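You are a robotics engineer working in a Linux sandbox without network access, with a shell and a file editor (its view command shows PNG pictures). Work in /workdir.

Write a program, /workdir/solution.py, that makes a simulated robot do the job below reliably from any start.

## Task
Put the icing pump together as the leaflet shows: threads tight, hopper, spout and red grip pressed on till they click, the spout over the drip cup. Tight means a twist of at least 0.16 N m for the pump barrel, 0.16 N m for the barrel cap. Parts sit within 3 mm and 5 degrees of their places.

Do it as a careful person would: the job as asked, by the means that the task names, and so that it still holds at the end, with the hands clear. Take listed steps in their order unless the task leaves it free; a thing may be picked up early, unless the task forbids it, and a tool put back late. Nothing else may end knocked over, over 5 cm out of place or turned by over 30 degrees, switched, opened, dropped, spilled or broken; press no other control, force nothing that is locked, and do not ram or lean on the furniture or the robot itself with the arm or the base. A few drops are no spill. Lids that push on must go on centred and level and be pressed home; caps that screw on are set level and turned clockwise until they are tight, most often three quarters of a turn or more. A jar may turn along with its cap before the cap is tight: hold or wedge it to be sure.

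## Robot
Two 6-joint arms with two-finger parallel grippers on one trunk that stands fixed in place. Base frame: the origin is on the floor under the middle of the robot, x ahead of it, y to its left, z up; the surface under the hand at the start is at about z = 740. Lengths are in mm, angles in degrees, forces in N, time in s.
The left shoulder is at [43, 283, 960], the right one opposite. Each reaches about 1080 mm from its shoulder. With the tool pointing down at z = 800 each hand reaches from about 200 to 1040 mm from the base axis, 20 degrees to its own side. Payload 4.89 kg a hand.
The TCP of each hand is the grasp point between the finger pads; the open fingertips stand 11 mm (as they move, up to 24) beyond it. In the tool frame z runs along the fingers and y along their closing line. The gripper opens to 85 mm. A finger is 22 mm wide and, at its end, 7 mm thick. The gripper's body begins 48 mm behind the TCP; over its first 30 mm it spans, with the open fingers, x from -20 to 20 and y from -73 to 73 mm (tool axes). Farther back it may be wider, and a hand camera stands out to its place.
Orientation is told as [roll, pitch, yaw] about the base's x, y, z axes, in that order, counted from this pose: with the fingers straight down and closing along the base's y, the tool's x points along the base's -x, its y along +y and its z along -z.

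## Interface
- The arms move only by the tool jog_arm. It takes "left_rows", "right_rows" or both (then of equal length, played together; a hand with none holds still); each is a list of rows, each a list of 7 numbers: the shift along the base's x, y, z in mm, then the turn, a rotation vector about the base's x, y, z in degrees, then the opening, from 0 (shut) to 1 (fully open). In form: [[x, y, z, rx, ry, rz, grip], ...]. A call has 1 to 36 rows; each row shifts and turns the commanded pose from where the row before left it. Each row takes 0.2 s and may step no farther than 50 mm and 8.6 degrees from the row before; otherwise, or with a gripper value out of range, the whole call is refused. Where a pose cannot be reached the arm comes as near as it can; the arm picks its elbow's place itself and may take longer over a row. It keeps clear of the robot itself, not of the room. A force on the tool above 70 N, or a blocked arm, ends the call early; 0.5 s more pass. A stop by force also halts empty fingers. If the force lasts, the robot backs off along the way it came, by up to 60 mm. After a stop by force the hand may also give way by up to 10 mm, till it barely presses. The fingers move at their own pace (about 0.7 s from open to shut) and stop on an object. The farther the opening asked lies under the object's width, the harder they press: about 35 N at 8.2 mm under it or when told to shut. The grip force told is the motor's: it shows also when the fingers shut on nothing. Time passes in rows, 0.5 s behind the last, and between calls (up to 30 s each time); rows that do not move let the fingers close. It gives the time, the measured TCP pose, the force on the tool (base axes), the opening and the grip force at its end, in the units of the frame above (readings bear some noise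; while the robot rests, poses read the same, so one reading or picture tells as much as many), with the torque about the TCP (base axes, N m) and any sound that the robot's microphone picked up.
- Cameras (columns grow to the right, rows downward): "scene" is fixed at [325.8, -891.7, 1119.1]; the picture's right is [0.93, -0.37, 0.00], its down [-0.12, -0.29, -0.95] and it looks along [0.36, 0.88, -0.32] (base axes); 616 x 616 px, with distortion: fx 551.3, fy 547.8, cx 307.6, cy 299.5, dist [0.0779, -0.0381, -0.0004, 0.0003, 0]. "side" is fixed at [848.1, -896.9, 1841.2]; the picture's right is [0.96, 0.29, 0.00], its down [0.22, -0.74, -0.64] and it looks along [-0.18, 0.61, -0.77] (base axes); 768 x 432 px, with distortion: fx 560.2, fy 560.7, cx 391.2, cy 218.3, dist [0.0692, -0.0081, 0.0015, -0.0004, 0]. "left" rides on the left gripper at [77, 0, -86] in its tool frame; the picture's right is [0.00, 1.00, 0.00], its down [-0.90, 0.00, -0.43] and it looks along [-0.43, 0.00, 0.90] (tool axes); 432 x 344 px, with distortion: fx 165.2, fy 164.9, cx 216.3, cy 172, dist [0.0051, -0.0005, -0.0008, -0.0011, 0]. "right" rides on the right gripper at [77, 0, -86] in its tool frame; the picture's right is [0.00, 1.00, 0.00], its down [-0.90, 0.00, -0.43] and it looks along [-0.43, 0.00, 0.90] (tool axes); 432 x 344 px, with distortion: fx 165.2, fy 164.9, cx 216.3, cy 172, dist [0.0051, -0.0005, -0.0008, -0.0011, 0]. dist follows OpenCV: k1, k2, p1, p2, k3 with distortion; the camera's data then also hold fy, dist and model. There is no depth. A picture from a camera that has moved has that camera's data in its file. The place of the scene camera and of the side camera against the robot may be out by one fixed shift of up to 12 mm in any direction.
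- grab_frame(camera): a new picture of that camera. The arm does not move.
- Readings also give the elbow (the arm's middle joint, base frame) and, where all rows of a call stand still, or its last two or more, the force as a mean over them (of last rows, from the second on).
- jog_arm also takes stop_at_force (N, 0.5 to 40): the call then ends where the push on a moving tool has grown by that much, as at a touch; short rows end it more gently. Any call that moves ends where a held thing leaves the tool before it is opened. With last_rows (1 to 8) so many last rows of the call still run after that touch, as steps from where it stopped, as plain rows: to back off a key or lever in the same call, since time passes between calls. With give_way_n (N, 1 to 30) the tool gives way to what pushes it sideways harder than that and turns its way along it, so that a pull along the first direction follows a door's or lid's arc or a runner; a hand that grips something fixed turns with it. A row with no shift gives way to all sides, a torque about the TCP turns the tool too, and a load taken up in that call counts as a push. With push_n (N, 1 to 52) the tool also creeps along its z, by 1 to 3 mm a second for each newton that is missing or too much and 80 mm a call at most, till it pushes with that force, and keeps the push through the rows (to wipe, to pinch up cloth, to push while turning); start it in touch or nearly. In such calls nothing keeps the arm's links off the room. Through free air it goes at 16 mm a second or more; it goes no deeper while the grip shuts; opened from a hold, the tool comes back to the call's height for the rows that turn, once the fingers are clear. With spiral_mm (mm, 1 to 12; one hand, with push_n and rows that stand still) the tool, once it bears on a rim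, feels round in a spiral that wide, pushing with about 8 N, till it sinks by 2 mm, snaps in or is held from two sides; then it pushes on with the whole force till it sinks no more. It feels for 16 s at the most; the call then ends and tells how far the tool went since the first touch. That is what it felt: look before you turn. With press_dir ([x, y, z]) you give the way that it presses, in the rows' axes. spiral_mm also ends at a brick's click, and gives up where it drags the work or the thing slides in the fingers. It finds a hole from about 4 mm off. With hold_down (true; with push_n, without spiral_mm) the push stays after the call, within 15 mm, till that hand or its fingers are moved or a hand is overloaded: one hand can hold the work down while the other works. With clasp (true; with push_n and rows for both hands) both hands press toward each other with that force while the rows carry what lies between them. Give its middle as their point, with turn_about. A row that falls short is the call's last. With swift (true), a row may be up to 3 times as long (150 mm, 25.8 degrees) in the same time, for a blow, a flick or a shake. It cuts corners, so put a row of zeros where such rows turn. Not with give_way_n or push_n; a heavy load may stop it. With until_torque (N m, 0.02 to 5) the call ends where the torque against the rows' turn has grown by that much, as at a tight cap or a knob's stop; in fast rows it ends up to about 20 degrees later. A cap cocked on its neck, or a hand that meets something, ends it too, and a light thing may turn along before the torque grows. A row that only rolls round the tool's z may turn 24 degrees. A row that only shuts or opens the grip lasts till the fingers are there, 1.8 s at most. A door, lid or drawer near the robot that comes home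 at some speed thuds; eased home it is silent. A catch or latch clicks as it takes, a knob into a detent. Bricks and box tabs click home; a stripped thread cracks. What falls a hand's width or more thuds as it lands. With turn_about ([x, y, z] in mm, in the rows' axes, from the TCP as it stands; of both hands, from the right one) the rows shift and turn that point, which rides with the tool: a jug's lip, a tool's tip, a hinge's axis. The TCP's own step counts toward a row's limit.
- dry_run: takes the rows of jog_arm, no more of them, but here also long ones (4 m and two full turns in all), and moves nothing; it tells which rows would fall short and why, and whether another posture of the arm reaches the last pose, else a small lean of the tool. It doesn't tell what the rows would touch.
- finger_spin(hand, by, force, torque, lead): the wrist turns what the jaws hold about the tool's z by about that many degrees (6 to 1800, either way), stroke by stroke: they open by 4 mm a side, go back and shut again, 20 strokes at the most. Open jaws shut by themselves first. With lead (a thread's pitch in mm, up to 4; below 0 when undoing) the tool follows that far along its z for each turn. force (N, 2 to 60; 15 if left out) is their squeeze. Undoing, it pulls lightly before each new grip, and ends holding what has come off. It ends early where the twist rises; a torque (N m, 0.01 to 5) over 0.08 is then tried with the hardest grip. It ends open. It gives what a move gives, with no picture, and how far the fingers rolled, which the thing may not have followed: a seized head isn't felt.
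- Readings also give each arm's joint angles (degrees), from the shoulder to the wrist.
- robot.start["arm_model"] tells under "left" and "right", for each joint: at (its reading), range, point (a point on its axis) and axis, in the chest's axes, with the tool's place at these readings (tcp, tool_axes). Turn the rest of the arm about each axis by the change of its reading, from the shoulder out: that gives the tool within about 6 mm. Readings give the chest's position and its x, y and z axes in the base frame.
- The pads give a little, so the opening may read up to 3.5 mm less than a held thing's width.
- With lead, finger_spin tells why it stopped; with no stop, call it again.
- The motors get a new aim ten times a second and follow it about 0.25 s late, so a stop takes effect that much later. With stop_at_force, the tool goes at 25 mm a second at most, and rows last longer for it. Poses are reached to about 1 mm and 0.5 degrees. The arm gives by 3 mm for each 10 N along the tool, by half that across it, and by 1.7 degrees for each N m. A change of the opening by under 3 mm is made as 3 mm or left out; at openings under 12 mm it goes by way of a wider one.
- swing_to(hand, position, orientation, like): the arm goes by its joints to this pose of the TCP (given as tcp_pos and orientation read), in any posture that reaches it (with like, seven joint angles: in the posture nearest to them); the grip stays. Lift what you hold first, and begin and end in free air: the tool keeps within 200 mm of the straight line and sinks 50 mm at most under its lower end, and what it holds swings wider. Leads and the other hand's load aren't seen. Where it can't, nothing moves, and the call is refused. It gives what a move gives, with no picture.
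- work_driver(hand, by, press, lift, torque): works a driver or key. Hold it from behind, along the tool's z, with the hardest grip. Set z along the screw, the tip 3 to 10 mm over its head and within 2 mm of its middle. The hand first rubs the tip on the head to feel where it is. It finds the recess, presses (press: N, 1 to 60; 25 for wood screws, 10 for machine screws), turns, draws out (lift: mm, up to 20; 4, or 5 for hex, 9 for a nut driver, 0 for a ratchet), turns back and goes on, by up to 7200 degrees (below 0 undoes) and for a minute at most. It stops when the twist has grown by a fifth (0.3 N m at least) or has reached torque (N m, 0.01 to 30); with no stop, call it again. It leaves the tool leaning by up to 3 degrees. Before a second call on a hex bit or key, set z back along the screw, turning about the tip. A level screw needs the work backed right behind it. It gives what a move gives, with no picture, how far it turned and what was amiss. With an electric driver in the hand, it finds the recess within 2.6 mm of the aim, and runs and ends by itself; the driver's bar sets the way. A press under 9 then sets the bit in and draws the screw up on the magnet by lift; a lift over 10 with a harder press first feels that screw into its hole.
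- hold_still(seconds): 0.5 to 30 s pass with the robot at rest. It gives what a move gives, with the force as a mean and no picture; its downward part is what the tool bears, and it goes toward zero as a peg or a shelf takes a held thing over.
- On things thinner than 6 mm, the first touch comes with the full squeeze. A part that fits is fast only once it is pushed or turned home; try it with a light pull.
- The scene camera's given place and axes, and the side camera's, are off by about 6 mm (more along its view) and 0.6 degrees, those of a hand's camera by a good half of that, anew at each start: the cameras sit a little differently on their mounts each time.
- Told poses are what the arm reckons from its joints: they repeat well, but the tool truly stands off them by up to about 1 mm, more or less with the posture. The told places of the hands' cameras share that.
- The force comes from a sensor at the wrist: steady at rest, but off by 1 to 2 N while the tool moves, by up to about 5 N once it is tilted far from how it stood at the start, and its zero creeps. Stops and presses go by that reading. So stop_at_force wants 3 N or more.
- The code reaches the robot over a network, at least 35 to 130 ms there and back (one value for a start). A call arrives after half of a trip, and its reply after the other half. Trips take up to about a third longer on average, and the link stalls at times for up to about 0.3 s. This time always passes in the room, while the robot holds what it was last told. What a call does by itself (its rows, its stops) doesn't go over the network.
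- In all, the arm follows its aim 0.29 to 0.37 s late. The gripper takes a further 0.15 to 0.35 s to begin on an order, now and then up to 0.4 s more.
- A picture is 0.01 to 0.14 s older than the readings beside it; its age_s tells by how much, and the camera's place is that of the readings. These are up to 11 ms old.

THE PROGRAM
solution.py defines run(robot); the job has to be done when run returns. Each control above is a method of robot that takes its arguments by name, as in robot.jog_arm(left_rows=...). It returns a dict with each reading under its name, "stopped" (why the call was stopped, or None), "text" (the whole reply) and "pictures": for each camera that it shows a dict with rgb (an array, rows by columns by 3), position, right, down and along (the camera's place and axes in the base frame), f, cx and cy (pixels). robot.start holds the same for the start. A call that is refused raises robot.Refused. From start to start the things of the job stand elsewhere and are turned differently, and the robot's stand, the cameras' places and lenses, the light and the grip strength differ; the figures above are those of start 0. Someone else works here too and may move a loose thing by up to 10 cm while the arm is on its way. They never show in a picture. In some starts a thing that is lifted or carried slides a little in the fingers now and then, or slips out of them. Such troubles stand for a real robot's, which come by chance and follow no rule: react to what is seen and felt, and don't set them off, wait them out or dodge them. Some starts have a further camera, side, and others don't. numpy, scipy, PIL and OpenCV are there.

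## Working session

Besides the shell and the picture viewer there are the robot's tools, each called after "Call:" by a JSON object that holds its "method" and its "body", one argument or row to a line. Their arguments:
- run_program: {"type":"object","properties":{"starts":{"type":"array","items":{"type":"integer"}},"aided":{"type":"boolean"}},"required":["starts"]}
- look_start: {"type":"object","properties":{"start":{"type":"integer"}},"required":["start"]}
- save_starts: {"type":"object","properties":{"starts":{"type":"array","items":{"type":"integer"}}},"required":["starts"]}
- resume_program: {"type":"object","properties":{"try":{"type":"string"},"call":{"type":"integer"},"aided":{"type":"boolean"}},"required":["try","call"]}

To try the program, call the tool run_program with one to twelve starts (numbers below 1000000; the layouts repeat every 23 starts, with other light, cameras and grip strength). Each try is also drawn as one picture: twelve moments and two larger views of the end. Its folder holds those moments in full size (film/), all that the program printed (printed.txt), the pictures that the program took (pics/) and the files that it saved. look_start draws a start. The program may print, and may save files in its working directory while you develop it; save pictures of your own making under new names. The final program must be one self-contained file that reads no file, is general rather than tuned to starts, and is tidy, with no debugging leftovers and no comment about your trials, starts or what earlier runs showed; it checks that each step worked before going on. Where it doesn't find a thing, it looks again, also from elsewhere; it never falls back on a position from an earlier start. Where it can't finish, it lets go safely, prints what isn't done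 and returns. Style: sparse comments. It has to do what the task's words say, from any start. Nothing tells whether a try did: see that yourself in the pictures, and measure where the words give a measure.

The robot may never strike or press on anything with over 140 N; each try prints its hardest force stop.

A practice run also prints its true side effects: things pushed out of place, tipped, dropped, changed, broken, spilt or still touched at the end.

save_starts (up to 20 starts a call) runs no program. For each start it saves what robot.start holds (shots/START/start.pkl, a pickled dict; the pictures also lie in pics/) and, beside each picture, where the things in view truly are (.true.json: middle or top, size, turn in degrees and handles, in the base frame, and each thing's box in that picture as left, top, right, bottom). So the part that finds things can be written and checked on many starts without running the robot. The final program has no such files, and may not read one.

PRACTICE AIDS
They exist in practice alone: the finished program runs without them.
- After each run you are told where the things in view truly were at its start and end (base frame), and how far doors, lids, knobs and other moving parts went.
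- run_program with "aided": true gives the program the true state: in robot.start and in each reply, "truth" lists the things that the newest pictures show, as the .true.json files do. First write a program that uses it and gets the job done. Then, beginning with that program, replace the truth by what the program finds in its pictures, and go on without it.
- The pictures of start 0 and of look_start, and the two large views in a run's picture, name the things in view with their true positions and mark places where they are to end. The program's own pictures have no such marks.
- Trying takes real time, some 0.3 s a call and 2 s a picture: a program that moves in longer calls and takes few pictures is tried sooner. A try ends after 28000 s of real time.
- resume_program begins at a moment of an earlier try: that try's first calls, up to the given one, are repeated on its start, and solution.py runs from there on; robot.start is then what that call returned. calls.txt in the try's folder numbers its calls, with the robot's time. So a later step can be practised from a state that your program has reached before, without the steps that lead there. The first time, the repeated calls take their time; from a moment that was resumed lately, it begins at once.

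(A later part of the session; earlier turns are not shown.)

```bash
cd /workdir && cut -c1-200 runs/016_start25/printed.txt | grep -v neighbour | sed -n 151,170p; for s in 0 24; do echo; cut -c1-170 runs/016_start$s/printed.txt | grep -E "sits|SLID|SPIRAL|down|spun|^[a-z]|in hand|touch"; done; cat runs/016_start*/printed.txt | grep neighbour | grep -v "\[0.[4-9][0-9]\] " | cut -c1-170
```

```text
  [476 p150 1314s] guess spout [ 498.4 -415.3  751.5] t88 {err [ 0.4  0.7 -0.5] -2} [0.56 0.34 0.11 0.08 0.05 0.04]
  [483 p153 1340s] track spout [ 498.2 -415.8  752.2] t89 {err [0.2 0.2 0.2] -1} [0.61 0.61 0.33 0.22 0.06 0.09] False
  [489 p156 1355s] track spout [ 498.3 -415.8  752.4] t89 {err [0.3 0.2 0.4] -1} [0.63 0.63 0.36 0.31 0.20 0.09] False
  [489 p156 1355s] plan right [1.20 [35.80 0 44 0 None 0] 51.80 False 60.00 150.69 [ 472.8  -404.33  740.  ] 0.00]
  [492 p157 1364s] pre-grasp spout [ 497.6 -415.5  753. ] t90 {err [-0.4  0.5  1. ] 0} 0.44 [-0.51  0.07  1.02]
  [495 p157 1371s] gripped 35.30 36.30
  [499 p158 1380s] in hand spout [ 502.3 -420.7  818.5] t1 {err [ 0.3  0.3 -0.5] 1} 0.41 0.49 [-0.25  0.02 -0.01] [-0.01 -0.54  0.01] 0.69
  [501 p158 1385s] set down spout [ 501.3 -420.1  779.1] t0 {err [0.3 0.9 0.1] 0} [ 0.4   0.55 -0.33]
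  [510 p161 1406s] track spout [ 501.7 -420.4  779.5] t0 {err [0.7 0.6 0.5] 0} [0.67 0.67 0.33 0.33 0.31 0.10] True
  [510 p161 1406s] plan right [0.10 [10 55 75 0 [90 -90] 0] 26 True 0.00 180.00 [746.75 118.   791.32] 0.01]
  [513 p162 1416s] pre-grasp spout [ 501.3 -420.5  779.5] t0 {err [0.3 0.5 0.5] 0} 0.53 [-0.34  0.08  0.  ]
  [516 p162 1422s] gripped 10.10 35.80
  [520 p163 1432s] hover base base [662.2  88.3 780.4] t0 {err [0.2 1.3 3.4] 0} 0.59 [0.15 1.12] 1.16
  [520 p163 1432s] in hand spout [747.7  86.2 888.3] t2 {err [-0.3  1.2  1.3] -0} 0.22 0.41 [ 2.75 -0.01  0.6 ] [-0.01  1.75  0.  ] 3.42
  [520 p163 1432s] SLID
  [522 p163 1437s] down 27.42 [ 0.13 -0.93]
  [523 p163 1443s] stopped stopped in row 3 (right hand): it sank and bears again, or is held from two sides; the commanded pose is now the measured one
  [525 p163 1445s] SPIRAL stopped in row 3 (right hand): it sank and bears again, or is held from two sides; the commanded pose is now the measured one 4.62 [ 0.31 -2.22]
  [528 p164 1450s] hover base base [662.2  88.2 780.4] t0 {err [0.2 1.2 3.4] 0} 0.61 [0.18 1.09] 1.27
  [528 p164 1450s] in hand spout [746.9  86.6 885.3] t3 {err [-0.1  1.6  2.3] -1} 0.19 0.41 [ 3.59 -0.03  1.72] [-0.    2.81 -0.  ] 6.03

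  [84 p37 226s] in hand barrel [ 480.2 -159.6  818.6] t2 {err [ 0.2  0.4 -0.4] 2} 0.34 0.40 [ 0.28 -0.07 -0.26] [ 0.01  1.59 -0.01] 1.81
  [86 p37 230s] set down barrel [ 480.4 -159.5  777.4] t0 {err [ 0.4  0.5 -0.6] 0} [ 0.4   0.43 -0.1 ]
  [105 p42 274s] in hand barrel [635.3  34.2 859.9] t0 {err [-0.7  0.2 -0.1] 0} 0.29 0.37 [ 1.38  0.04 -0.29] [ 0.    0.58 -0.  ] 1.47
  [107 p42 278s] down 0.04 [ 0.92 -0.07]
  [110 p42 347s] spun None 900.00 -4.49 57.90
  [111 p42 374s] spun the twist at the wrist rose to the torque asked for 1029.00 -5.39 58.20
  [114 p43 377s] sits barrel [634.   33.4 828. ] t1 {err [ 0.   0.4 -0. ] 1} False 0.42 [ 0.44 -0.59  0.49] 0.48 1.04
  [131 p48 413s] in hand piston [631.8  32.7 940.2] t1 {err [-2.2 -0.3  3.2] 1} 0.40 0.43 [ 0.97  0.04 -3.07] [-0.02 -1.44 -0.  ] 4.68
  [134 p48 424s] down 0.11 [0.23 0.15]
  [137 p49 427s] sits piston [634.1  33.2 852.6] t1 {err [0.1 0.2 2.6] 1} False 0.26 [0.57 0.31 2.8 ] 2.81 0.81
  [144 p52 444s] sits piston [634.1  33.5 849.2] t0 {err [ 0.1  0.5 -0.8] 0} True 0.38 [-0.17 -0.3  -0.56] 0.58 0.21
  [161 p57 491s] in hand cap [633.4  34.  929.2] t0 {err [ 0.4  0.  -0.8] -1} 0.53 0.57 [-0.41  0.03  0.14] [-0.   -0.38 -0.  ] 0.51
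  [163 p57 498s] down -0.16 [0.29 0.64]
  [166 p57 565s] spun None 930.00 -3.84 73.30
  [167 p57 592s] spun the twist at the wrist rose to the torque asked for 1059.00 -3.54 73.00
  [170 p58 595s] sits cap [634.4  32.9 862.7] t0 {err [ 0.4 -0.1 -0.3] 0} False 0.59 [-0.46  0.52 -0.29] 0.71 0.43
  [187 p63 634s] in hand collar [632.8  32.7 929.7] t1 {err [-0.2 -0.3  0.7] 0} 0.46 0.56 [ 0.91  0.01 -1.04] [ 0.  -1.3  0. ] 1.79
  [189 p63 641s] down 0.19 [-0.3  -0.42]
  [192 p64 644s] sits collar [633.6  33.3 878.6] t0 {err [0.6 0.3 0.6] 0} False 0.48 [0.44 0.09 0.62] 0.79 0.40
  [209 p69 689s] in hand grip [634.   34.1 938. ] t1 {err [0.  0.1 0. ] 1} 0.31 0.56 [-0.65 -0.01 -0.39] [ 0.   -0.71 -0.  ] 0.84
  [211 p69 693s] down 8.21 [-0.26 -0.63]
  [214 p69 703s] SPIRAL stopped in row 3 (right hand): it sank and bears again, or is held from two sides; the commanded pose is now the measured one -0.29 [0.35 1.68]
  [220 p69 714s] touch [-0.56 -0.21 -0.45]
  [224 p70 718s] sits grip [634.3  33.5 904.5] t0 {err [0.3 0.5 1.5] 0} False 0.43 [-0.26 -0.18  1.45] 1.49 0.08
inlet valve: the grip missed
  [272 p85 841s] in hand inlet valve [718.3  17.7 851.9] t1 {err [-0.7 -2.3 -3.1] 1} 0.28 0.36 [-2.3  -0.    2.85] [-0.    0.93 -0.  ] 4.14
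  [274 p85 847s] down -0.10 [0.32 0.33]
  [277 p86 851s] sits inlet valve [720.2  20.3 811.3] t1 {err [0.2 0.3 2.3] 1} False 0.35 [0.13 0.39 2.43] 2.44 0.66
  [294 p91 891s] in hand outlet valve [559.9  42.5 853.4] t2 {err [ 0.9 -0.5 -1.6] 2} 0.24 0.32 [-2.23  0.    1.79] [ 0.   -1.15  0.  ] 2.93
  [296 p91 897s] down 0.01 [ 0.26 -0.16]
  [299 p92 900s] sits outlet valve [558.8  43.7 808.9] t0 {err [-0.2  0.7 -0.1] 0} False 0.29 [0.03 0.04 0.08] 0.14 0.23
  [316 p97 941s] in hand ring [719.6  21.3 854.5] t2 {err [-0.4  0.3 -0.5] 2} 0.47 0.59 [-0.88  0.03  0.42] [-0.   -1.98 -0.  ] 1.59
  [318 p97 948s] down -0.19 [0.12 0.02]
  [321 p98 951s] sits ring [720.3  20.6 794. ] t0 {err [ 0.3 -0.4  0. ] 0} False 0.54 [ 0.03 -0.12 -0.31] 0.33 0.39
  [338 p103 994s] in hand cup [569.3 119.5 802.1] t1 {err [-0.7  0.5  1.1] 0} 0.29 0.33 [-0.1   0.05 -0.71] [-0.   -1.36  0.  ] 1.43
  [340 p103 998s] down 0.51 [-0.44 -0.16]
  [343 p104 1001s] sits cup [569.7 119.1 774.1] t1 {err [-0.3  0.1  1.1] 1} False 0.67 [0.05 0.16 1.1 ] 1.10 1.00
  [369 p112 1070s] in hand spout [ 621.6 -261.1  829.1] t0 {err [ 0.6  0.9 -0.9] 0} 0.19 0.40 [-0.81  0.03 -0.69] [ 0.01 -0.01 -0.  ] 1.07
  [371 p112 1075s] set down spout [ 621.3 -261.3  789.3] t0 {err [ 0.3 -0.3  0.3] 0} [ 0.91 -0.29 -0.37]
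  [390 p117 1119s] in hand spout [565.9  76.9 889.8] t1 {err [-0.1  0.9  0.8] 1} 0.33 0.35 [-0.73 -0.01  0.3 ] [-0.   -0.56 -0.  ] 0.87
  [392 p117 1127s] down 0.20 [0.   1.26]
  [397 p118 1134s] sits spout [565.6  76.5 829.5] t1 {err [ 1.6  0.5 -0.5] 1} False 0.41 [ 0.32 -0.08 -0.4 ] 1.25 1.91
  [422 p126 1196s] in hand hopper [721.1  20.9 894.3] t0 {err [-0.9 -1.1  1.3] 0} 0.27 0.37 [ 0.63 -0.03 -0.44] [ 0.01 -0.37  0.  ] 1.41
  [424 p126 1202s] down 0.21 [-0.06  0.13]
  [430 p126 1213s] touch [0.48 1.11 0.07]
  [434 p127 1218s] sits hopper [721.   20.5 844.1] t0 {err [0.  0.5 1.1] 0} False 0.37 [-0.78 -0.27  0.95] 1.26 0.12
  [451 p132 1261s] in hand lid [719.1  19.5 922.9] t0 {err [ 0.1 -0.5 -1.1] 0} 0.38 0.46 [-0.55 -0.04  1.29] [ 0.01  0.02 -0.  ] 1.42
  [453 p132 1265s] down 4.95 [-0.09  0.3 ]
  [456 p132 1275s] SPIRAL stopped in row 3 (left hand): it sank and bears again, or is held from two sides; the commanded pose is now the measured one -0.05 [-1.88  0.15]
  [459 p133 1278s] sits lid [721.4  20.2 894.7] t0 {err [-0.6  0.2 -0.3] 0} False 0.39 [-1.2   0.25 -0.3 ] 1.27 0.45

  [84 p37 226s] in hand barrel [ 720.6 -521.   817. ] t0 {err [-0.4 -1.   0. ] 0} 0.50 0.59 [-0.2   0.05 -0.17] [0.02 0.25 0.03] 0.61
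  [86 p37 230s] set down barrel [ 721.  -520.5  777.4] t0 {err [-0.  -0.5 -0.6] 0} [ 1.   -0.5  -0.09]
  [105 p42 270s] in hand barrel [723.4 -28.1 859.9] t0 {err [-0.6 -0.1  0.9] 0} 0.45 0.49 [ 0.34 -0.08 -0.87] [ 0.01  0.01 -0.  ] 0.95
  [107 p42 274s] down 0.20 [-0.23 -0.55]
  [110 p42 346s] spun None 1070.00 -5.67 60.00
  [111 p42 369s] spun the twist at the wrist rose to the torque asked for 1070.00 -5.57 59.30
  [114 p43 372s] sits barrel [723.3 -27.3 827.9] t0 {err [ 0.3 -0.3 -0.1] 0} False 0.53 [0.33 0.21 0.47] 0.48 0.45
  [131 p48 410s] in hand piston [723.  -27.1 937.7] t0 {err [-0.  -0.1 -0.3] 0} 0.39 0.43 [-0.45 -0.04 -0.69] [ 0.01 -0.4   0.  ] 0.91
  [134 p48 421s] down -0.11 [0.28 0.38]
  [137 p49 424s] sits piston [723.2 -27.3 850.1] t0 {err [-0.8 -1.3  0.1] 0} False 0.20 [ 0.03 -0.27  0.41] 0.42 0.28
  [154 p54 466s] in hand cap [722.9 -28.2 931.8] t1 {err [-0.1 -0.2 -0.2] 0} 0.44 0.57 [ 0.11 -0.02 -0.92] [ 0.    1.14 -0.  ] 1.43
  [156 p54 473s] down -0.28 [-0.59  0.09]
  [159 p54 548s] spun None 1040.00 -4.82 72.80
  [160 p54 572s] spun the twist at the wrist rose to the torque asked for 1069.00 -4.62 72.00
  [163 p55 575s] sits cap [723.1 -26.8 863.3] t0 {err [0.1 0.2 0.3] 0} False 0.58 [-0.39 -0.12  0.32] 0.52 0.14
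  [180 p60 617s] in hand collar [ 541.8 -401.6  790.9] t19 {err [ 0.8 -0.6  0.9] -1} 0.04 0.68 [-1.04 -0.02 -1.36] [-0.    1.46 -0.  ] 2.16
  [180 p60 617s] SLID
  [182 p60 621s] set down collar [ 540.6 -400.2  751.3] t20 {err [ 0.6 -1.2  0.3] -1} [ 0.67 -0.18  0.74]
  [201 p65 666s] in hand collar [721.7 -26.7 930.1] t2 {err [-0.3  0.3  1.1] 2} 0.57 0.63 [ 0.38 -0.01 -1.08] [-0.   -1.85 -0.  ] 1.67
  [203 p65 672s] down 0.49 [0.17 0.42]
  [206 p66 676s] sits collar [722.8 -26.8 879. ] t0 {err [-0.2  0.2  1. ] 0} False 0.62 [-0.36 -0.45  1.04] 1.21 0.42
  [223 p71 712s] in hand grip [722.6 -27.  937.4] t1 {err [-0.4  0.   1.4] 1} 0.31 0.41 [ 0.02 -0.   -1.23] [ 0.   -0.79  0.  ] 1.52
  [225 p71 717s] down -0.10 [-0.4   0.71]
  [231 p71 728s] touch [-0.17  0.41 -0.53]
  [235 p72 733s] sits grip [723.3 -26.9 903.8] t0 {err [-0.7 -0.9  0.8] 0} False 0.49 [-0.3   0.07  0.85] 0.91 0.12
  [258 p80 793s] in hand inlet valve [727.3  61.8 852.9] t1 {err [ 1.3  0.8 -2.1] 1} 0.35 0.38 [-0.49 -0.    1.6 ] [-0.   0.8  0. ] 1.97
  [260 p80 799s] down 0.31 [-0.06  0.09]
  [263 p81 802s] sits inlet valve [726.   61.8 809.3] t0 {err [-0.  -0.2  0.3] 0} False 0.29 [-0.34 -0.22  0.5 ] 0.59 0.36
  [280 p86 844s] in hand outlet valve [721.6 -99.9 854.1] t0 {err [ 0.6  1.1 -0.9] -1} 0.26 0.31 [-1.15  0.    0.71] [-0.    0.14 -0.  ] 1.44
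  [282 p86 850s] down 0.00 [-0.54 -0.11]
  [285 p87 853s] sits outlet valve [ 720.5 -101.6  809.1] t0 {err [-0.5 -0.6  0.1] 0} False 0.36 [0.14 0.12 0.31] 0.41 0.25
  [302 p92 893s] in hand ring [726.7  61.7 855.1] t0 {err [-0.3 -0.3  0.1] 0} 0.47 0.57 [-0.08  0.05 -0.62] [-0.01  0.01  0.  ] 0.63
  [304 p92 900s] down -0.40 [-0.24 -0.52]
  [307 p93 903s] sits ring [726.7  61.7 795.7] t1 {err [-0.3  0.7  1.7] 1} False 0.61 [-0.11  0.46  1.43] 1.51 0.58
  [326 p98 953s] in hand cup [644.7 -99.3 801.9] t0 {err [-0.3 -0.3  0.9] -1} 0.45 0.46 [ 0.34  0.03 -0.35] [ 0.01  0.22 -0.  ] 0.56
  [328 p98 957s] down 0.43 [-0.63  0.24]
  [331 p99 960s] sits cup [644.5 -98.8 774. ] t0 {err [-0.5  0.2  1. ] 0} False 0.70 [0.15 0.15 0.9 ] 0.91 0.45
  [358 p107 1035s] in hand spout [ 660.5 -319.   828.5] t0 {err [-0.5 -0.  -0.5] -1} 0.29 0.42 [-0.36  0.04  0.66] [-0.    0.36 -0.01] 0.85
  [360 p107 1040s] set down spout [ 660.6 -319.   788.9] t0 {err [-0.4  0.  -0.1] 0} [ 0.07  0.14 -0.83]
  [379 p112 1081s] in hand spout [ 686.  -100.1  890.5] t0 {err [-1.  -0.1  1.5] 0} 0.34 0.42 [ 1.09 -0.05 -1.48] [-0.01 -0.21 -0.01] 2.01
  [381 p112 1088s] down -0.22 [-0.73  0.66]
  [387 p113 1097s] sits spout [ 687.7 -101.3  829.3] t0 {err [-0.3 -0.3 -0.7] 0} False 0.53 [ 0.02  0.21 -0.4 ] 0.59 0.65
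  [411 p121 1156s] in hand hopper [726.8  61.  895.1] t1 {err [-0.2 -1.   0.1] 1} 0.29 0.32 [-0.06 -0.02 -0.36] [ 0.01 -0.29  0.  ] 0.70
  [413 p121 1162s] down -0.02 [ 0.21 -0.04]
  [419 p121 1174s] touch [-0.15  0.31 -0.2 ]
  [423 p122 1179s] sits hopper [726.6  61.5 844. ] t0 {err [0.6 0.5 1. ] 0} False 0.47 [0.08 0.29 0.9 ] 1.00 0.43
  [440 p127 1216s] in hand lid [725.3  61.2 924.7] t0 {err [ 0.3  0.2 -1.3] 0} 0.56 0.58 [ 0.24  0.   -0.12] [-0.    0.02 -0.  ] 0.28
  [442 p127 1221s] down -1.17 [ 0.41 -0.22]
  [445 p128 1224s] sits lid [725.8  61.6 893.9] t1 {err [-0.2  0.6 -1.1] 1} False 0.58 [-0.12 -0.49 -1.13] 1.28 0.70
  [150 p55 461s] neighbour spout [ 849.8 -317.1  760.3] t91 {err [-0.2 -1.1  2.3] 1} [0.37] False
```

```bash
cd /workdir; ls; ls dev; wc -l dev/m*.py; cat dev/build.py; cat dev/tail.py
```

```text
dev
pics
runs
shots
solution.py
start0
tmp
base0.py
build.py
collect.py
data.py
fitdims.py
lib.py
m1_geom.py
m2_vision.py
m3_things.py
m4_motion.py
m5_job.py
mont.py
motion0.py
par.sh
rect.py
t_base.py
t_cal.py
t_dbg.py
t_dims.py
t_fing.py
t_fix.py
t_grip.py
t_parts.py
t_plan.py
t_show.py
t_show2.py
t_spout.py
tail.py
  207 dev/m1_geom.py
  375 dev/m2_vision.py
  170 dev/m3_things.py
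  298 dev/m4_motion.py
  477 dev/m5_job.py
   18 dev/mont.py
   52 dev/motion0.py
 1597 total
import sys,re
src=''.join(open(f'/workdir/dev/{m}.py').read() for m in ('m1_geom','m2_vision','m3_things','m4_motion','m5_job'))
if 'final' in sys.argv: src=''.join(l for l in src.splitlines(True) if not l.lstrip().startswith('dbg('))
else: src+=open('/workdir/dev/tail.py').read()
compile(src,'solution.py','exec')
open('/workdir/solution.py','w').write(src); print(len(src.splitlines()),'lines')


import pickle, time, traceback
np.set_printoptions(precision=2, suppress=True, linewidth=250)
TN = {'barrel': 'pump barrel', 'cap': 'barrel cap', 'collar': 'stroke collar', 'grip': 'plunger grip', 'ring': 'gasket ring', 'cup': 'drip cup', 'lid': 'hopper lid', 'base': 'pump base', 'leaflet': 'pump leaflet'}
DEV = dict(job=None, truth={}, calls=0, log=[], pics=0)
def fmt(a):
    if isinstance(a, (float, np.floating)): return '%.2f' % a
    if isinstance(a, (list, tuple)): return '[' + ' '.join(fmt(b) for b in a) + ']'
    return str(a)
def dbg(tag, *a):
    a = list(a); job = DEV['job']
    if len(a) > 1 and isinstance(a[0], Thing):
        th, T = a[:2]; c = apply(T, [0, -32.5, 39.5] if th.name == 'spout' else th.shape.centre)
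        s = '%s %s t%.0f' % (th.name, c.round(1), tilt_of(T)); t = DEV['truth'].get(TN.get(th.name, th.name))
        if t: s += ' {err %s %.0f}' % ((c - t['centre']).round(1), tilt_of(T) - t['tilt'])
        DEV['log'].append(dict(kind='est', tag=tag, name=th.name, T=T, pics=DEV['pics'], truth=t))
        a[:2] = [s]
    print('  [%d p%d %.0fs]' % (DEV['calls'], DEV['pics'], job.rig.now['time_s'] if job else 0), tag, *[fmt(b) for b in a], flush=True)
_call = Rig.call
def call(self, control, **args):
    DEV['calls'] += 1
    r = _call(self, control, **args)
    for t in r.get('truth') or []: DEV['truth'][t['name']] = t
    if r.get('heard'): dbg('heard', r['heard'])
    if r.get('stopped') and 'changed by as much' not in r['stopped'] and control == 'jog_arm': dbg('stopped', r['stopped'][:150])
    for k in r:
        if 'out of reach' in k: dbg('REACH', k)
    return r
Rig.call = call
def view(self):
    r = self.rig.call("grab_frame", camera=self.side); p = r["pictures"][self.side]; job = DEV['job']; DEV['pics'] += 1
    pic = {k: v for k, v in p.items() if k != 'rgb'}; pic['png'] = cv2.imencode('.png', p['rgb'])[1]
    DEV['log'].append(dict(kind='pic', n=DEV['pics'], call=DEV['calls'], side=self.side, pic=pic, tool=self.pose, width=self.width, held=self.held and self.held.name, hold=self.hold,
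                           error=self.camera.error, white=self.camera.white, poses={t.name: t.pose for t in job.things()}, fitted=[t.name for t in job.fitted], truth=r.get('truth')))
    return View(p, self.camera, self.width, [apply(self.hold, self.held.shape.hull)] if self.held else [])
Hand.view = view
def run(robot):
    job = DEV['job'] = Job(robot)
    try:
        todo = job.assemble()
        print("Not done: " + ", ".join(todo) if todo else "The pump is assembled.", 'cpu %.0f' % time.process_time())
    except Exception:
        print(traceback.format_exc())
    pickle.dump(dict(log=DEV['log'], start={k: v for k, v in robot.start.items() if k != 'pictures'}), open('log.pkl', 'wb'))
```

```bash
cd /workdir; cat dev/m5_job.py
```

```text
# ---------------------------------------------------------------- finding things

FLAT = (9, 9, 0.01, 0.01, 0.01, 5)
SEARCH_ORDER = ("ring", "collar", "outlet valve", "grip", "inlet valve", "cap", "lid", "hopper", "cup", "piston", "barrel", "spout")


class Bench:
    """Both hands, and where the things on the table are."""

    def __init__(self, robot):
        self.rig, self.rng = Rig(robot), np.random.default_rng(0)
        self.hands = [Hand(self.rig, side) for side in ("right", "left")]
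        self.base, self.leaflet, self.parts = make_base(), make_leaflet(), make_parts()
        self.boards = [make_board("barrel board", (72, 100), 12.5, 32), make_board("hopper board", (-58, 75), 16.5, 22)]
        self.floor = Floor([self.base, *self.boards])
        self.fitted, self.base_seen_by = {}, None

    def things(self, *but):
        but += tuple(hand.held for hand in self.hands)
        return [t for t in (self.base, self.leaflet, *self.boards, *self.parts.values()) if t.pose is not None and t not in but]

    def room(self, *but):
        return Room(self.things(*but), self.floor, np.inf if self.leaflet.pose is None else self.leaflet.pose[0, 3] + 100)

    def park(self, hand):
        T = pose([450, hand.sign * 550, 1050], DOWN)
        if norm(hand.aim[:3, 3] - T[:3, 3]) > 20:
            hand.travel(T, self.room())

    def other(self, hand):
        return self.hands[hand is self.hands[0]]

    def look_from(self, hand, poses):
        """A view from each of these poses, or from above it where something is in the way."""
        self.park(self.other(hand))
        room, views = self.room(), []
        if not hand.held and hand.opening < 85:
            hand.open(85)
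        for T in poses:
            higher = np.array([shifted(T, Z * rise) for rise in range(0, 120, 20)])
            _, slack, gap = room.arm(hand.chain, higher, np.vstack([BODY, finger_balls(85)]))
            for T in higher[(slack > 2) & (gap > 25)][:1]:
                hand.travel(T, room)
                views.append(hand.view())
        return views

    def sweep(self, hand, shift=(0, 0)):
        """Views of this hand's half of the table."""
        stops = [(590, y, -90) for y in (40, 200, 360, 520)] + [(810, y, 90) for y in (550, 390, 230, 70)]
        return self.look_from(hand, [pose([x + shift[0], hand.sign * (y + shift[1]), 925], turn(Z * hand.sign * yaw) @ DOWN) for x, y, yaw in stops])

    def sweep_far(self, hand):
        x = min(self.leaflet.pose[0, 3] - 80, 890)
        return self.look_from(hand, [pose([x, hand.sign * y, 915], DOWN) for y in (130, 310, 490)])

    def inspect(self, hand, point, *but):
        self.park(self.other(hand))
        return self.look_from(hand, view_poses(hand, self.room(*but), point))

    def spots(self, low, high, step=4, off=()):
        """Places on the floor, other than those that the things in off stand on."""
        spots = grid(np.arange(low[0], high[0], step), np.arange(low[1], high[1], step), [TABLE])
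        for thing in off:
            sides = ConvexHull(apply(thing.pose, thing.shape.hull)[:, :2]).equations
            spots = spots[(spots[:, :2] @ sides[:, :2].T + sides[:, 2]).max(1) > 0]
        spots[:, 2] = self.floor(spots)
        return spots

    def find_flat(self, thing, sight, low, high):
        """Finds the base, a board or the leaflet, which all stand level on the table."""
        spots = grid(np.arange(low[0], high[0], 6), np.arange(low[1], high[1], 6), [TABLE])
        support, T, _ = sight.search(thing, spots, Floor([]), self.rng, keep=3)[0]
        dbg("flat", thing, T, support)
        if support < 0.2:
            raise Trouble(f"the {thing.name} is not to be seen")
        return sight.fit(thing, pose([*T[:2, 3], TABLE], turn(Z * heading(T[:3, 0]))), FLAT)

    def survey(self, shift):
        """Finds everything, and sets each camera right against the base."""
        views = {hand: self.sweep(hand, shift) for hand in self.hands}
        for hand in self.hands:
            hand.camera.balance(views[hand])
        everywhere = Sight(sum(views.values(), []))
        self.base.pose = self.find_flat(self.base, everywhere, (420, -300), (880, 350))
        self.leaflet.pose = self.find_flat(self.leaflet, everywhere, (860, -250), (1130, 280))
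        for hand in self.hands[::-1]:
            ahead, middle = heading(self.base.middle - hand.chain.points[0]), self.base.middle
            ways = ((150, 0), (75, 20), (0, 0), (-75, 20), (-150, 10))
            views[hand] += self.sweep_far(hand)
            views[hand] += self.look_from(hand, [view_pose(middle, ahead + hand.sign * yaw, 200, lean) for yaw, lean in ways])
            sight = Sight([v for v in views[hand] if norm(v.eye - self.base.pose[:3, 3]) < 380])
            T = sight.fit(self.base, self.base.pose, FLAT, (3, 3), slide=12, camera=hand.camera)
            self.base.pose = sight.fit(self.base, T, FLAT, (3, 3, 2, 2, 1.5, 1.5, 1.5), slide=4, camera=hand.camera)
            self.base_seen_by = hand
            dbg("calibrated", self.base, self.base.pose, sight.support(self.base, self.base.pose), hand.camera.error[:3, 3], turn_of(hand.camera.error[:3, :3]))
        views = sum(views.values(), [])
        sight = Sight(views, [self.base])
        self.leaflet.pose = sight.fit(self.leaflet, self.leaflet.pose, FLAT, slide=6)
        for board, (low, high) in zip(self.boards, ((-580, 30), (70, 620))):
            board.pose = self.find_flat(board, sight, (500, low), (920, high))
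        for name in SEARCH_ORDER:
            self.parts[name].pose = self.guesses(self.parts[name], views)[0]

    def guesses(self, part, views):
        """Where on the whole table the part may be, the likeliest pose first."""
        others = self.things(part, self.leaflet, *self.boards)
        spots = self.spots((400, -700), (1060, 700), off=[self.leaflet, self.base])
        fits = Sight(views, others).search(part, spots, self.floor, self.rng)
        dbg("guess", part, fits[0][1], [round(f[0], 2) for f in fits])
        places = np.array([apply(T, part.shape.centre) for _, T, _ in fits])
        return [T for i, (_, T, _) in enumerate(fits) if (norm(places[:i] - places[i]) > 40).all()]

    def sight(self, views, thing):
        near = [t for t in self.things(thing, self.leaflet, *self.boards) if norm(t.middle - thing.middle) < 110 + t.shape.radius]
        return Sight(views, covers=near)

    def track(self, part, views, thorough=True, doubt=1.0):
        """Updates the part's pose from close views, if it is found within a hand's breadth of where it was."""
        sight, middle = self.sight(views, part), part.middle
        fits = [sight.settle(part, part.pose, self.floor, slide=3)]
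        if thorough or fits[0][0] < part.sure:
            if self.floor(middle[None])[0] > TABLE + 12:
                T = sight.fit(part, part.pose, slide=5)
                fits.append((sight.support(part, T), T, False))
            spots = self.spots(middle - 130, middle + 130, off=self.things(part, self.base, *self.boards))
            fits += sight.search(part, spots, self.floor, self.rng, keep=4)
            best = max(fits, key=lambda f: f[0])[1]
            fits.append(sight.settle(part, best @ pose(part.shape.centre, DOWN) @ pose(-part.shape.centre), self.floor))
        support, T, flat = max(fits, key=lambda f: f[0])
        dbg("track" if thorough else "neighbour", part, T, [round(f[0], 2) for f in fits], flat)
        if support < part.sure * doubt:
            return False
        part.pose, part.flat = T @ pose(2 * part.shape.centre, DOWN) if part.reversible and T[2, 2] < 0 else T, flat
        return True

    def locate(self, hand, part, doubt=1.0):
        """Measures the part from close by, and checks on its neighbours. Gives the views, or None if it is gone."""
        for _ in range(3):
            middle = part.middle
            views = self.inspect(hand, middle, part)
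            if not views or not self.track(part, views, doubt=doubt):
                return None
            if norm(part.middle - middle) < 30:
                for other in self.parts.values():
                    seen = sum(v.at(v.free(), v.project(other.middle)) for v in views)
                    if other is not part and other not in self.fitted and norm(other.middle - middle) < 170 and seen > 1:
                        self.track(other, views, thorough=False)
                return views

    def hunt(self, part, doubt):
        """Looks over the whole table for a part that is not where it was."""
        last, views = part.pose, []
        for hand in self.hands:
            views += self.sweep(hand, self.rng.uniform((-70, -30), (0, 30))) + self.sweep_far(hand)
        for T in self.guesses(part, views)[:3]:
            part.pose = T
            if self.locate(self.nearest(part), part, doubt):
                return
        part.pose = last
        raise Trouble(f"the {part.name} is not to be seen")

    def nearest(self, part):
        return min(self.hands, key=lambda hand: hand.distance(part.middle))

    def put_base(self, T):
        self.base.pose = T
        for part, on_base in self.fitted.items():
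            part.pose = T @ on_base

    def locate_base(self, hand):
        """Measures the base with this hand's own camera, since the two arms differ a little."""
        for _ in range(3):
            middle = self.base.middle
            sight = self.sight(self.inspect(hand, middle + Z * 10, self.base), self.base)
            T = sight.fit(self.base, self.base.pose, FLAT, (3, 2, 1.5, 1.5), slide=3)
            dbg("base", self.base, T, sight.support(self.base, T), (T - self.base.pose)[:2, 3])
            if sight.support(self.base, T) < 0.35:
                T = self.find_flat(self.base, sight, middle - 140, middle + 140)
            self.put_base(T)
            self.base_seen_by = hand
            if norm(self.base.middle - middle) < 10:
                return

    def base_is_steady(self, view):
        sight = self.sight([view], self.base)
        T = sight.fit(self.base, self.base.pose, FLAT, (3, 2, 1.5, 1.5), slide=3)
        moved = norm(apply(T, self.base.shape.hull) - apply(self.base.pose, self.base.shape.hull)).max()
        dbg("hover base", self.base, T, sight.support(self.base, T), (T - self.base.pose)[:2, 3], moved)
        return moved < 2.5 and sight.support(self.base, T) > 0.2

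    def check_hold(self, hand, view):
        """Sees whether the held part has slid in the fingers, and by how much."""
        view.held = []
        part, T, sight = hand.held, hand.pose @ hand.hold, Sight([view])
        fits = [sight.fit(part, T, (4, 0.05, 4, 0.05, 5, 0.05), (3, 2, 1.5, 1.5), slide, hand.pose[:3, :3]) for slide in (0, 10)]
        support, U = max(((sight.support(part, U), U) for U in fits), key=lambda f: f[0])
        moved = norm(apply(U, part.shape.hull) - apply(T, part.shape.hull)).max()
        dbg("in hand", part, U, sight.support(part, T), support, (U - T)[:3, 3] @ hand.pose[:3, :3], turn_of(U[:3, :3] @ T[:3, :3].T) @ hand.pose[:3, :3], moved)
        if moved > 1.5 and support > max(0.15, 1.4 * sight.support(part, T)):
            hand.hold = inverse(hand.pose) @ U
            dbg("SLID")


# ---------------------------------------------------------------- the job

TWIST = 0.3
PRESSES = {"grip": (30, 0), "hopper": (88, 75)}  # the height of the face to press on, and the fingers' opening


class Job(Bench):
    def on_seat(self, part, height):
        seat = SEATS[part.name]
        return self.base.pose @ pose([seat.x, seat.y, height])

    def seat_poses(self, part, height):
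        return np.array([self.on_seat(part, height) @ spin(yaw) for yaw in (range(0, 360, 15) if part.round else [0])])

    def fitter(self, part):
        """Of the hands that can reach the part's seat, the one that suits best."""
        seat, hold, room = SEATS[part.name], HOLDS[part.name][0], self.room(part)
        seats, tools = self.seat_poses(part, seat.rest), [spin(side) @ from_above(hold, seat.tips + 2) for side in hold.sides or [0]]

        def cost(hand):
            strain = min(best_place(hand, room, seats, tool, hold.width + 10, lift=seat.lift)[0] for tool in tools)
            return min(strain, 100) * 15 + hand.distance(part.middle) - 100 * (hand is self.base_seen_by)
        return min(self.hands, key=cost)

    def work_spots(self, hands, part):
        """Level places in easy reach of these hands with room for the part all round, and what speaks against each."""
        reach = part.shape.radius + 12
        spots = self.spots((440, -520), (821, 521), 20)
        spots = spots[(np.max([hand.distance(spots) for hand in hands], 0) < 760) & (spots[:, 2] < TABLE + 12)]
        spots = spots[(self.floor(spots[:, None] + circle(reach, 0, 8)) == spots[:, 2:]).all(1)]
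        points = self.room(part).points
        free = cKDTree(points[points[:, 2] > TABLE + 12, :2]).query(spots[:, :2])[0] - reach
        costs = short_of(free, 90) / 8 + norm(spots - part.middle) / 120 + short_of(spots[:, 0], 480) / 30
        taken = []
        for i in np.argsort(costs):
            if free[i] > 15 and len(taken) < 10 and (norm(spots[taken] - spots[i]) > 55).all():
                taken.append(i)
        return spots[taken], costs[taken]

    def resting_places(self, hand, fitter, part, room, lying=False):
        """A function that gives the poses in which the part can be put down in a given rest, and their costs."""
        spots, costs = self.work_spots((hand, fitter), part)
        stands = np.array([pose(spot) @ spin(yaw) for spot in spots for yaw in range(0, 360, 30)]).reshape(-1, 4, 4)
        costs = np.repeat(costs, 12)

        def places(rest):
            goals = stands @ pose(-apply(rest, part.shape.centre) * [1, 1, 0]) @ rest
            if not lying:
                return goals, costs
            top_end = pose(part.shape.centre + Z * 20, turn(np.cross(Z, rest[2, :3]) * 45) @ DOWN)
            return goals, costs + np.minimum(30, np.min([room.strain(hand.chain, goals @ top_end @ spin(a)) for a in range(0, 360, 45)], 0))
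        return places

    def plan(self, hand, fitter, part):
        """A grasp that takes the part to its seat; else one that stands it up; else one that lays it down more handily."""
        seat, room = SEATS[part.name], self.room(part)
        seats = self.seat_poses(part, seat.rest)
        return (hand is fitter and plan_grasp(hand, part, room, None, lambda _: (seats, 0), seat.lift)
                or plan_grasp(hand, part, room, part.standing, self.resting_places(hand, fitter, part, room))
                or plan_grasp(hand, part, room, part.lying, self.resting_places(hand, fitter, part, room, lying=True)))

    def pick(self, hand, part, grasp, views, trusting):
        hand.open(grasp.opening)
        hand.travel(backed(part.pose @ grasp.tool, 50), self.room())
        view = hand.view()
        sight = self.sight([view], part)
        T = sight.fit(part, part.pose, FLAT if part.flat else (3, 3, 0.5, 1, 1, 2), (3, 2, 1.5, 1.5), slide=2)
        moved = norm(apply(T, part.shape.centre) - part.middle)
        dbg("pre-grasp", part, T, sight.support(part, T), (T - part.pose)[:3, 3])
        if moved < 3 and sight.support(part, T) > 0.12:
            part.pose = blend(part.pose, T, 0.5) if part.flat else self.sight(views + [view], part).fit(part, part.pose, reaches=(1.5, 1.5))
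        elif not trusting:
            raise Trouble("it has moved")
        T = part.pose @ grasp.tool
        if hand.feel(backed(T, 12), 6, step=5) or hand.feel(T, 6):
            if norm(hand.pose[:3, 3] - T[:3, 3]) > 2.5:
                raise Trouble("the fingers met something")
            hand.go(backed(hand.aim, 1.5))
        hand.open(grasp.hold.squeeze)
        dbg("gripped", hand.width, hand.rig.now[hand.side + "_grip_force"])
        if not max(grasp.hold.width - 3.5, grasp.hold.squeeze + 1.5, 2) < hand.width < grasp.hold.width + 4.5:
            hand.open(max(grasp.opening, hand.width + 8))
            raise Trouble("the grip missed")
        off = inverse(hand.pose) @ T
        hand.held, hand.gripped = part, hand.width
        hand.hold = pose(off[:3, 3] * [1, 0, 1], turn(turn_of(off[:3, :3]) * Y)) @ inverse(grasp.tool)
        if hand.feel(shifted(hand.aim, Z * 10), 14, step=4):
            hand.let_go(grasp.opening)
            raise Trouble("it is stuck")
        hand.go(shifted(hand.aim, Z * 35), step=12)

    def set_down(self, hand, goal):
        hand.travel(shifted(goal @ inverse(hand.hold), Z * 40), self.room())
        self.check_hold(hand, hand.view())
        T = goal @ inverse(hand.hold)
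        hand.feel(shifted(T, Z * 8), step=5) or hand.feel(shifted(T, -Z * 5), step=1.5)
        dbg("set down", hand.held, hand.pose @ hand.hold, (hand.pose - T)[:3, 3])
        hand.let_go(hand.gripped + 11)

    def fetch(self, part, attempt):
        """Takes the part so that it can be fitted, putting it down and taking it anew if need be."""
        doubt, fitter, unable = 0.85 ** (attempt // 2), self.fitter(part), None
        for _ in range(6):
            handy = fitter.distance(part.middle) < (800 if tilt_of(part.pose) < 30 else 700)
            hand = self.other(unable) if unable else fitter if handy else self.nearest(part)
            if hand is fitter and self.base_seen_by is not hand:
                self.locate_base(hand)
            middle, views = part.middle, self.locate(hand, part, doubt)
            if not views:
                self.hunt(part, doubt)
                continue
            grasp = self.plan(hand, fitter, part)
            dbg("plan", hand.side, grasp and (round(grasp.cost, 1), grasp.hold, grasp.opening, grasp.seats, angle(grasp.tool[:3, 2], -Z), tilt_of(part.pose @ grasp.tool), grasp.goal[:3, 3], tilt_of(grasp.goal)))
            unable = not grasp and hand
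            if unable:
                continue
            self.pick(hand, part, grasp, views, trusting=attempt > 1 and norm(part.middle - middle) < 1.5)
            if grasp.seats:
                return hand, heading((inverse(self.base.pose) @ grasp.goal)[:3, 0])
            self.set_down(hand, grasp.goal)
        raise Trouble("there is no way to take it")

    def insert(self, hand, part, yaw):
        """Lowers the held part on to its seat, feeling round for it if it does not go in."""
        seat = SEATS[part.name]

        def tool(height):
            return self.on_seat(part, height) @ spin(yaw) @ inverse(hand.hold)

        def left():
            return (hand.pose @ hand.hold)[2, 3] - TABLE - seat.rest

        for attempt in range(3):
            hand.travel(tool(seat.rest + seat.lift), self.room())
            view = hand.view()
            if not self.base_is_steady(view):
                self.locate_base(hand)
                hand.travel(tool(seat.rest + seat.lift), self.room())
                view = hand.view()
            self.check_hold(hand, view)
            hand.go(tool(seat.clear + 7), step=6)
            hand.feel(tool(seat.rest - 4))
            dbg("down", left(), (inverse(tool(seat.rest) @ hand.hold) @ hand.pose @ hand.hold)[:2, 3])
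            if left() > 1.8:
                stopped = hand.play([], 3, push_n=8, spiral_mm=4, press_dir=[0, 0, -1])
                hand.go(shifted(hand.aim, Z * 3))
                hand.feel(shifted(hand.aim, -Z * (left() + 4)))
                dbg("SPIRAL", stopped, left(), (inverse(tool(seat.rest) @ hand.hold) @ hand.pose @ hand.hold)[:2, 3])
            if left() < (1.8, 2.5, 6)[attempt]:
                return
            hand.go(shifted(hand.aim, Z * (seat.lift - left())), step=6)
        raise Trouble("it does not go on")

    def screw(self, hand, part, yaw):
        """Screws the part down from a fresh grip on its axis, until the twist says that it is tight."""
        seat, hold = SEATS[part.name], HOLDS[part.name][0]
        part.pose, hand.held = self.on_seat(part, seat.rest), None
        hand.open(hold.width + 10)
        T = part.pose @ from_above(hold, seat.tips)
        hand.go(T @ spin(heading(hand.aim[:3, 0] @ T[:3, :3])), step=3)
        rolled, tight = 0, False
        for _ in range(2):
            if not tight:
                reply = hand.spin(1300, TWIST)
                rolled, tight = rolled + reply["fingers rolled"], "twist" in (reply["stopped"] or "")
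                dbg("spun", reply["stopped"], rolled, hand.pose[2, 3] - T[2, 3], hand.width)
        hand.let_go(hold.width + 12)
        if not tight or rolled < 600:
            if not (tight and self.sits(hand, part)):
                raise Trouble("the thread did not take")

    def push(self, hand, snaps):
        for force in (24, 32, 40):
            if self.rig.snaps == snaps:
                hand.play([], 7, push_n=force, press_dir=[0, 0, -1])
                dbg("pushed", force, self.rig.snaps, hand.pose[2, 3], hand.width)
        if self.rig.snaps == snaps:
            raise Trouble("it did not click")

    def press(self, hand, part, snaps):
        """Presses the part home with the fingertips, straight along its axis."""
        height, opening = PRESSES[part.name]
        tool = pose(Z * (height + fingertip(opening)), DOWN)
        seats = self.seat_poses(part, SEATS[part.name].rest)
        goal = best_place(hand, self.room(part), seats, tool, opening, angle((seats @ tool)[:, :3, 0], hand.aim[:3, 0]) / 60)[1]
        if goal is None:
            raise Trouble("there is no room to press it")
        hand.travel(backed(goal @ tool, 35), self.room())
        hand.open(opening)
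        hand.feel(backed(goal @ tool, 6), step=5) or hand.feel(backed(goal @ tool, -4))
        dbg("touch", (hand.pose - goal @ tool)[:3, 3])
        if abs(hand.pose[2, 3] - (goal @ tool)[2, 3]) > 3.5:
            raise Trouble("it is not where it should be pressed")
        self.push(hand, snaps)
        hand.go(backed(hand.aim, 40), step=12)

    def sits(self, hand, part):
        """Whether the part is seen in its place: from where the hand is, or else from all round."""
        home = part.pose = self.on_seat(part, SEATS[part.name].home)
        for again in (False, True):
            sight = self.sight(self.inspect(hand, part.middle, part) if again else [hand.view()], part)
            T = sight.fit(part, home, (3, 3, 3, 4, 4, 5) if again else (0.5, 0.5, 3, 1, 1, 5), (3, 2, 1.5, 1.5), slide=3)
            off, lean = norm(apply(T, part.shape.centre) - part.middle), max(tilt_of(T), angle(T[:3, 0], home[:3, 0]) * (not part.round))
            dbg("sits", part, T, again, sight.support(part, T), (inverse(home) @ T)[:3, 3], off, lean)
            if sight.support(part, T) > 0.5 * part.sure and off < 2.5 and lean < 4.5:
                return True
        return False

    def fit(self, part, attempt, snaps):
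        seat = SEATS[part.name]
        hand, yaw = self.fetch(part, attempt)
        self.insert(hand, part, yaw)
        if seat.fixing == "screw":
            self.screw(hand, part, yaw)
        elif seat.fixing == "press" and part.name not in PRESSES:
            self.push(hand, snaps)
            hand.feel(shifted(hand.aim, Z * 6), 8)
        if hand.held:
            hand.let_go(hand.gripped + 11)
        if part.name in PRESSES:
            self.press(hand, part, snaps)
        if not self.sits(hand, part) and not seat.fixing:
            raise Trouble("it is not in its place")
        self.fitted[part] = inverse(self.base.pose) @ part.pose

    def free_hands(self):
        """After trouble: backs off, and stands down whatever is still held."""
        for hand in self.hands:
            with suppress(Trouble):
                if hand.held:
                    hand.go(shifted(hand.aim, Z * 30), step=8)
                    room, part = self.room(), hand.held
                    rest = min([np.eye(4)] + part.lying, key=lambda r: angle(r[2, :3], (hand.pose @ hand.hold)[2, :3]))
                    goals, costs = self.resting_places(hand, hand, part, room)(rest)
                    goal = best_place(hand, room, goals, inverse(hand.hold), hand.gripped + 10, costs)[1]
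                    if goal is not None:
                        self.set_down(hand, goal)
            with suppress(Trouble):
                if hand.held:
                    hand.feel(shifted(hand.aim, Z * (TABLE - hand.aim[2, 3])), step=5)
                    hand.let_go(hand.gripped + 11)
                elif hand.pose[2, 3] < SAFE + 80:
                    hand.go(backed(hand.aim, 40), step=10)

    def persist(self, what, step, attempts):
        for attempt in range(attempts):
            try:
                step(attempt)
                return True
            except Trouble as trouble:
                print(f"{what}: {trouble}")
                self.free_hands()
        return False

    def assemble(self):
        """Fits the parts in order, and gives the names of those that are not done."""
        todo = list(SEATS)
        if self.persist("looking round", lambda attempt: self.survey((-30 * attempt, 25 * attempt)), 3):
            while todo:
                part, snaps = self.parts[todo[0]], self.rig.snaps
                dbg("=====", part.name)
                if not self.persist(part.name, lambda attempt: self.fit(part, attempt, snaps), 8):
                    break
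                todo.pop(0)
        for hand in self.hands:
            self.persist("clearing the hands", lambda _: self.park(hand), 2)
        return todo


def run(robot):
    todo = Job(robot).assemble()
    print("Not done: " + ", ".join(todo) if todo else "The pump is assembled.")
```

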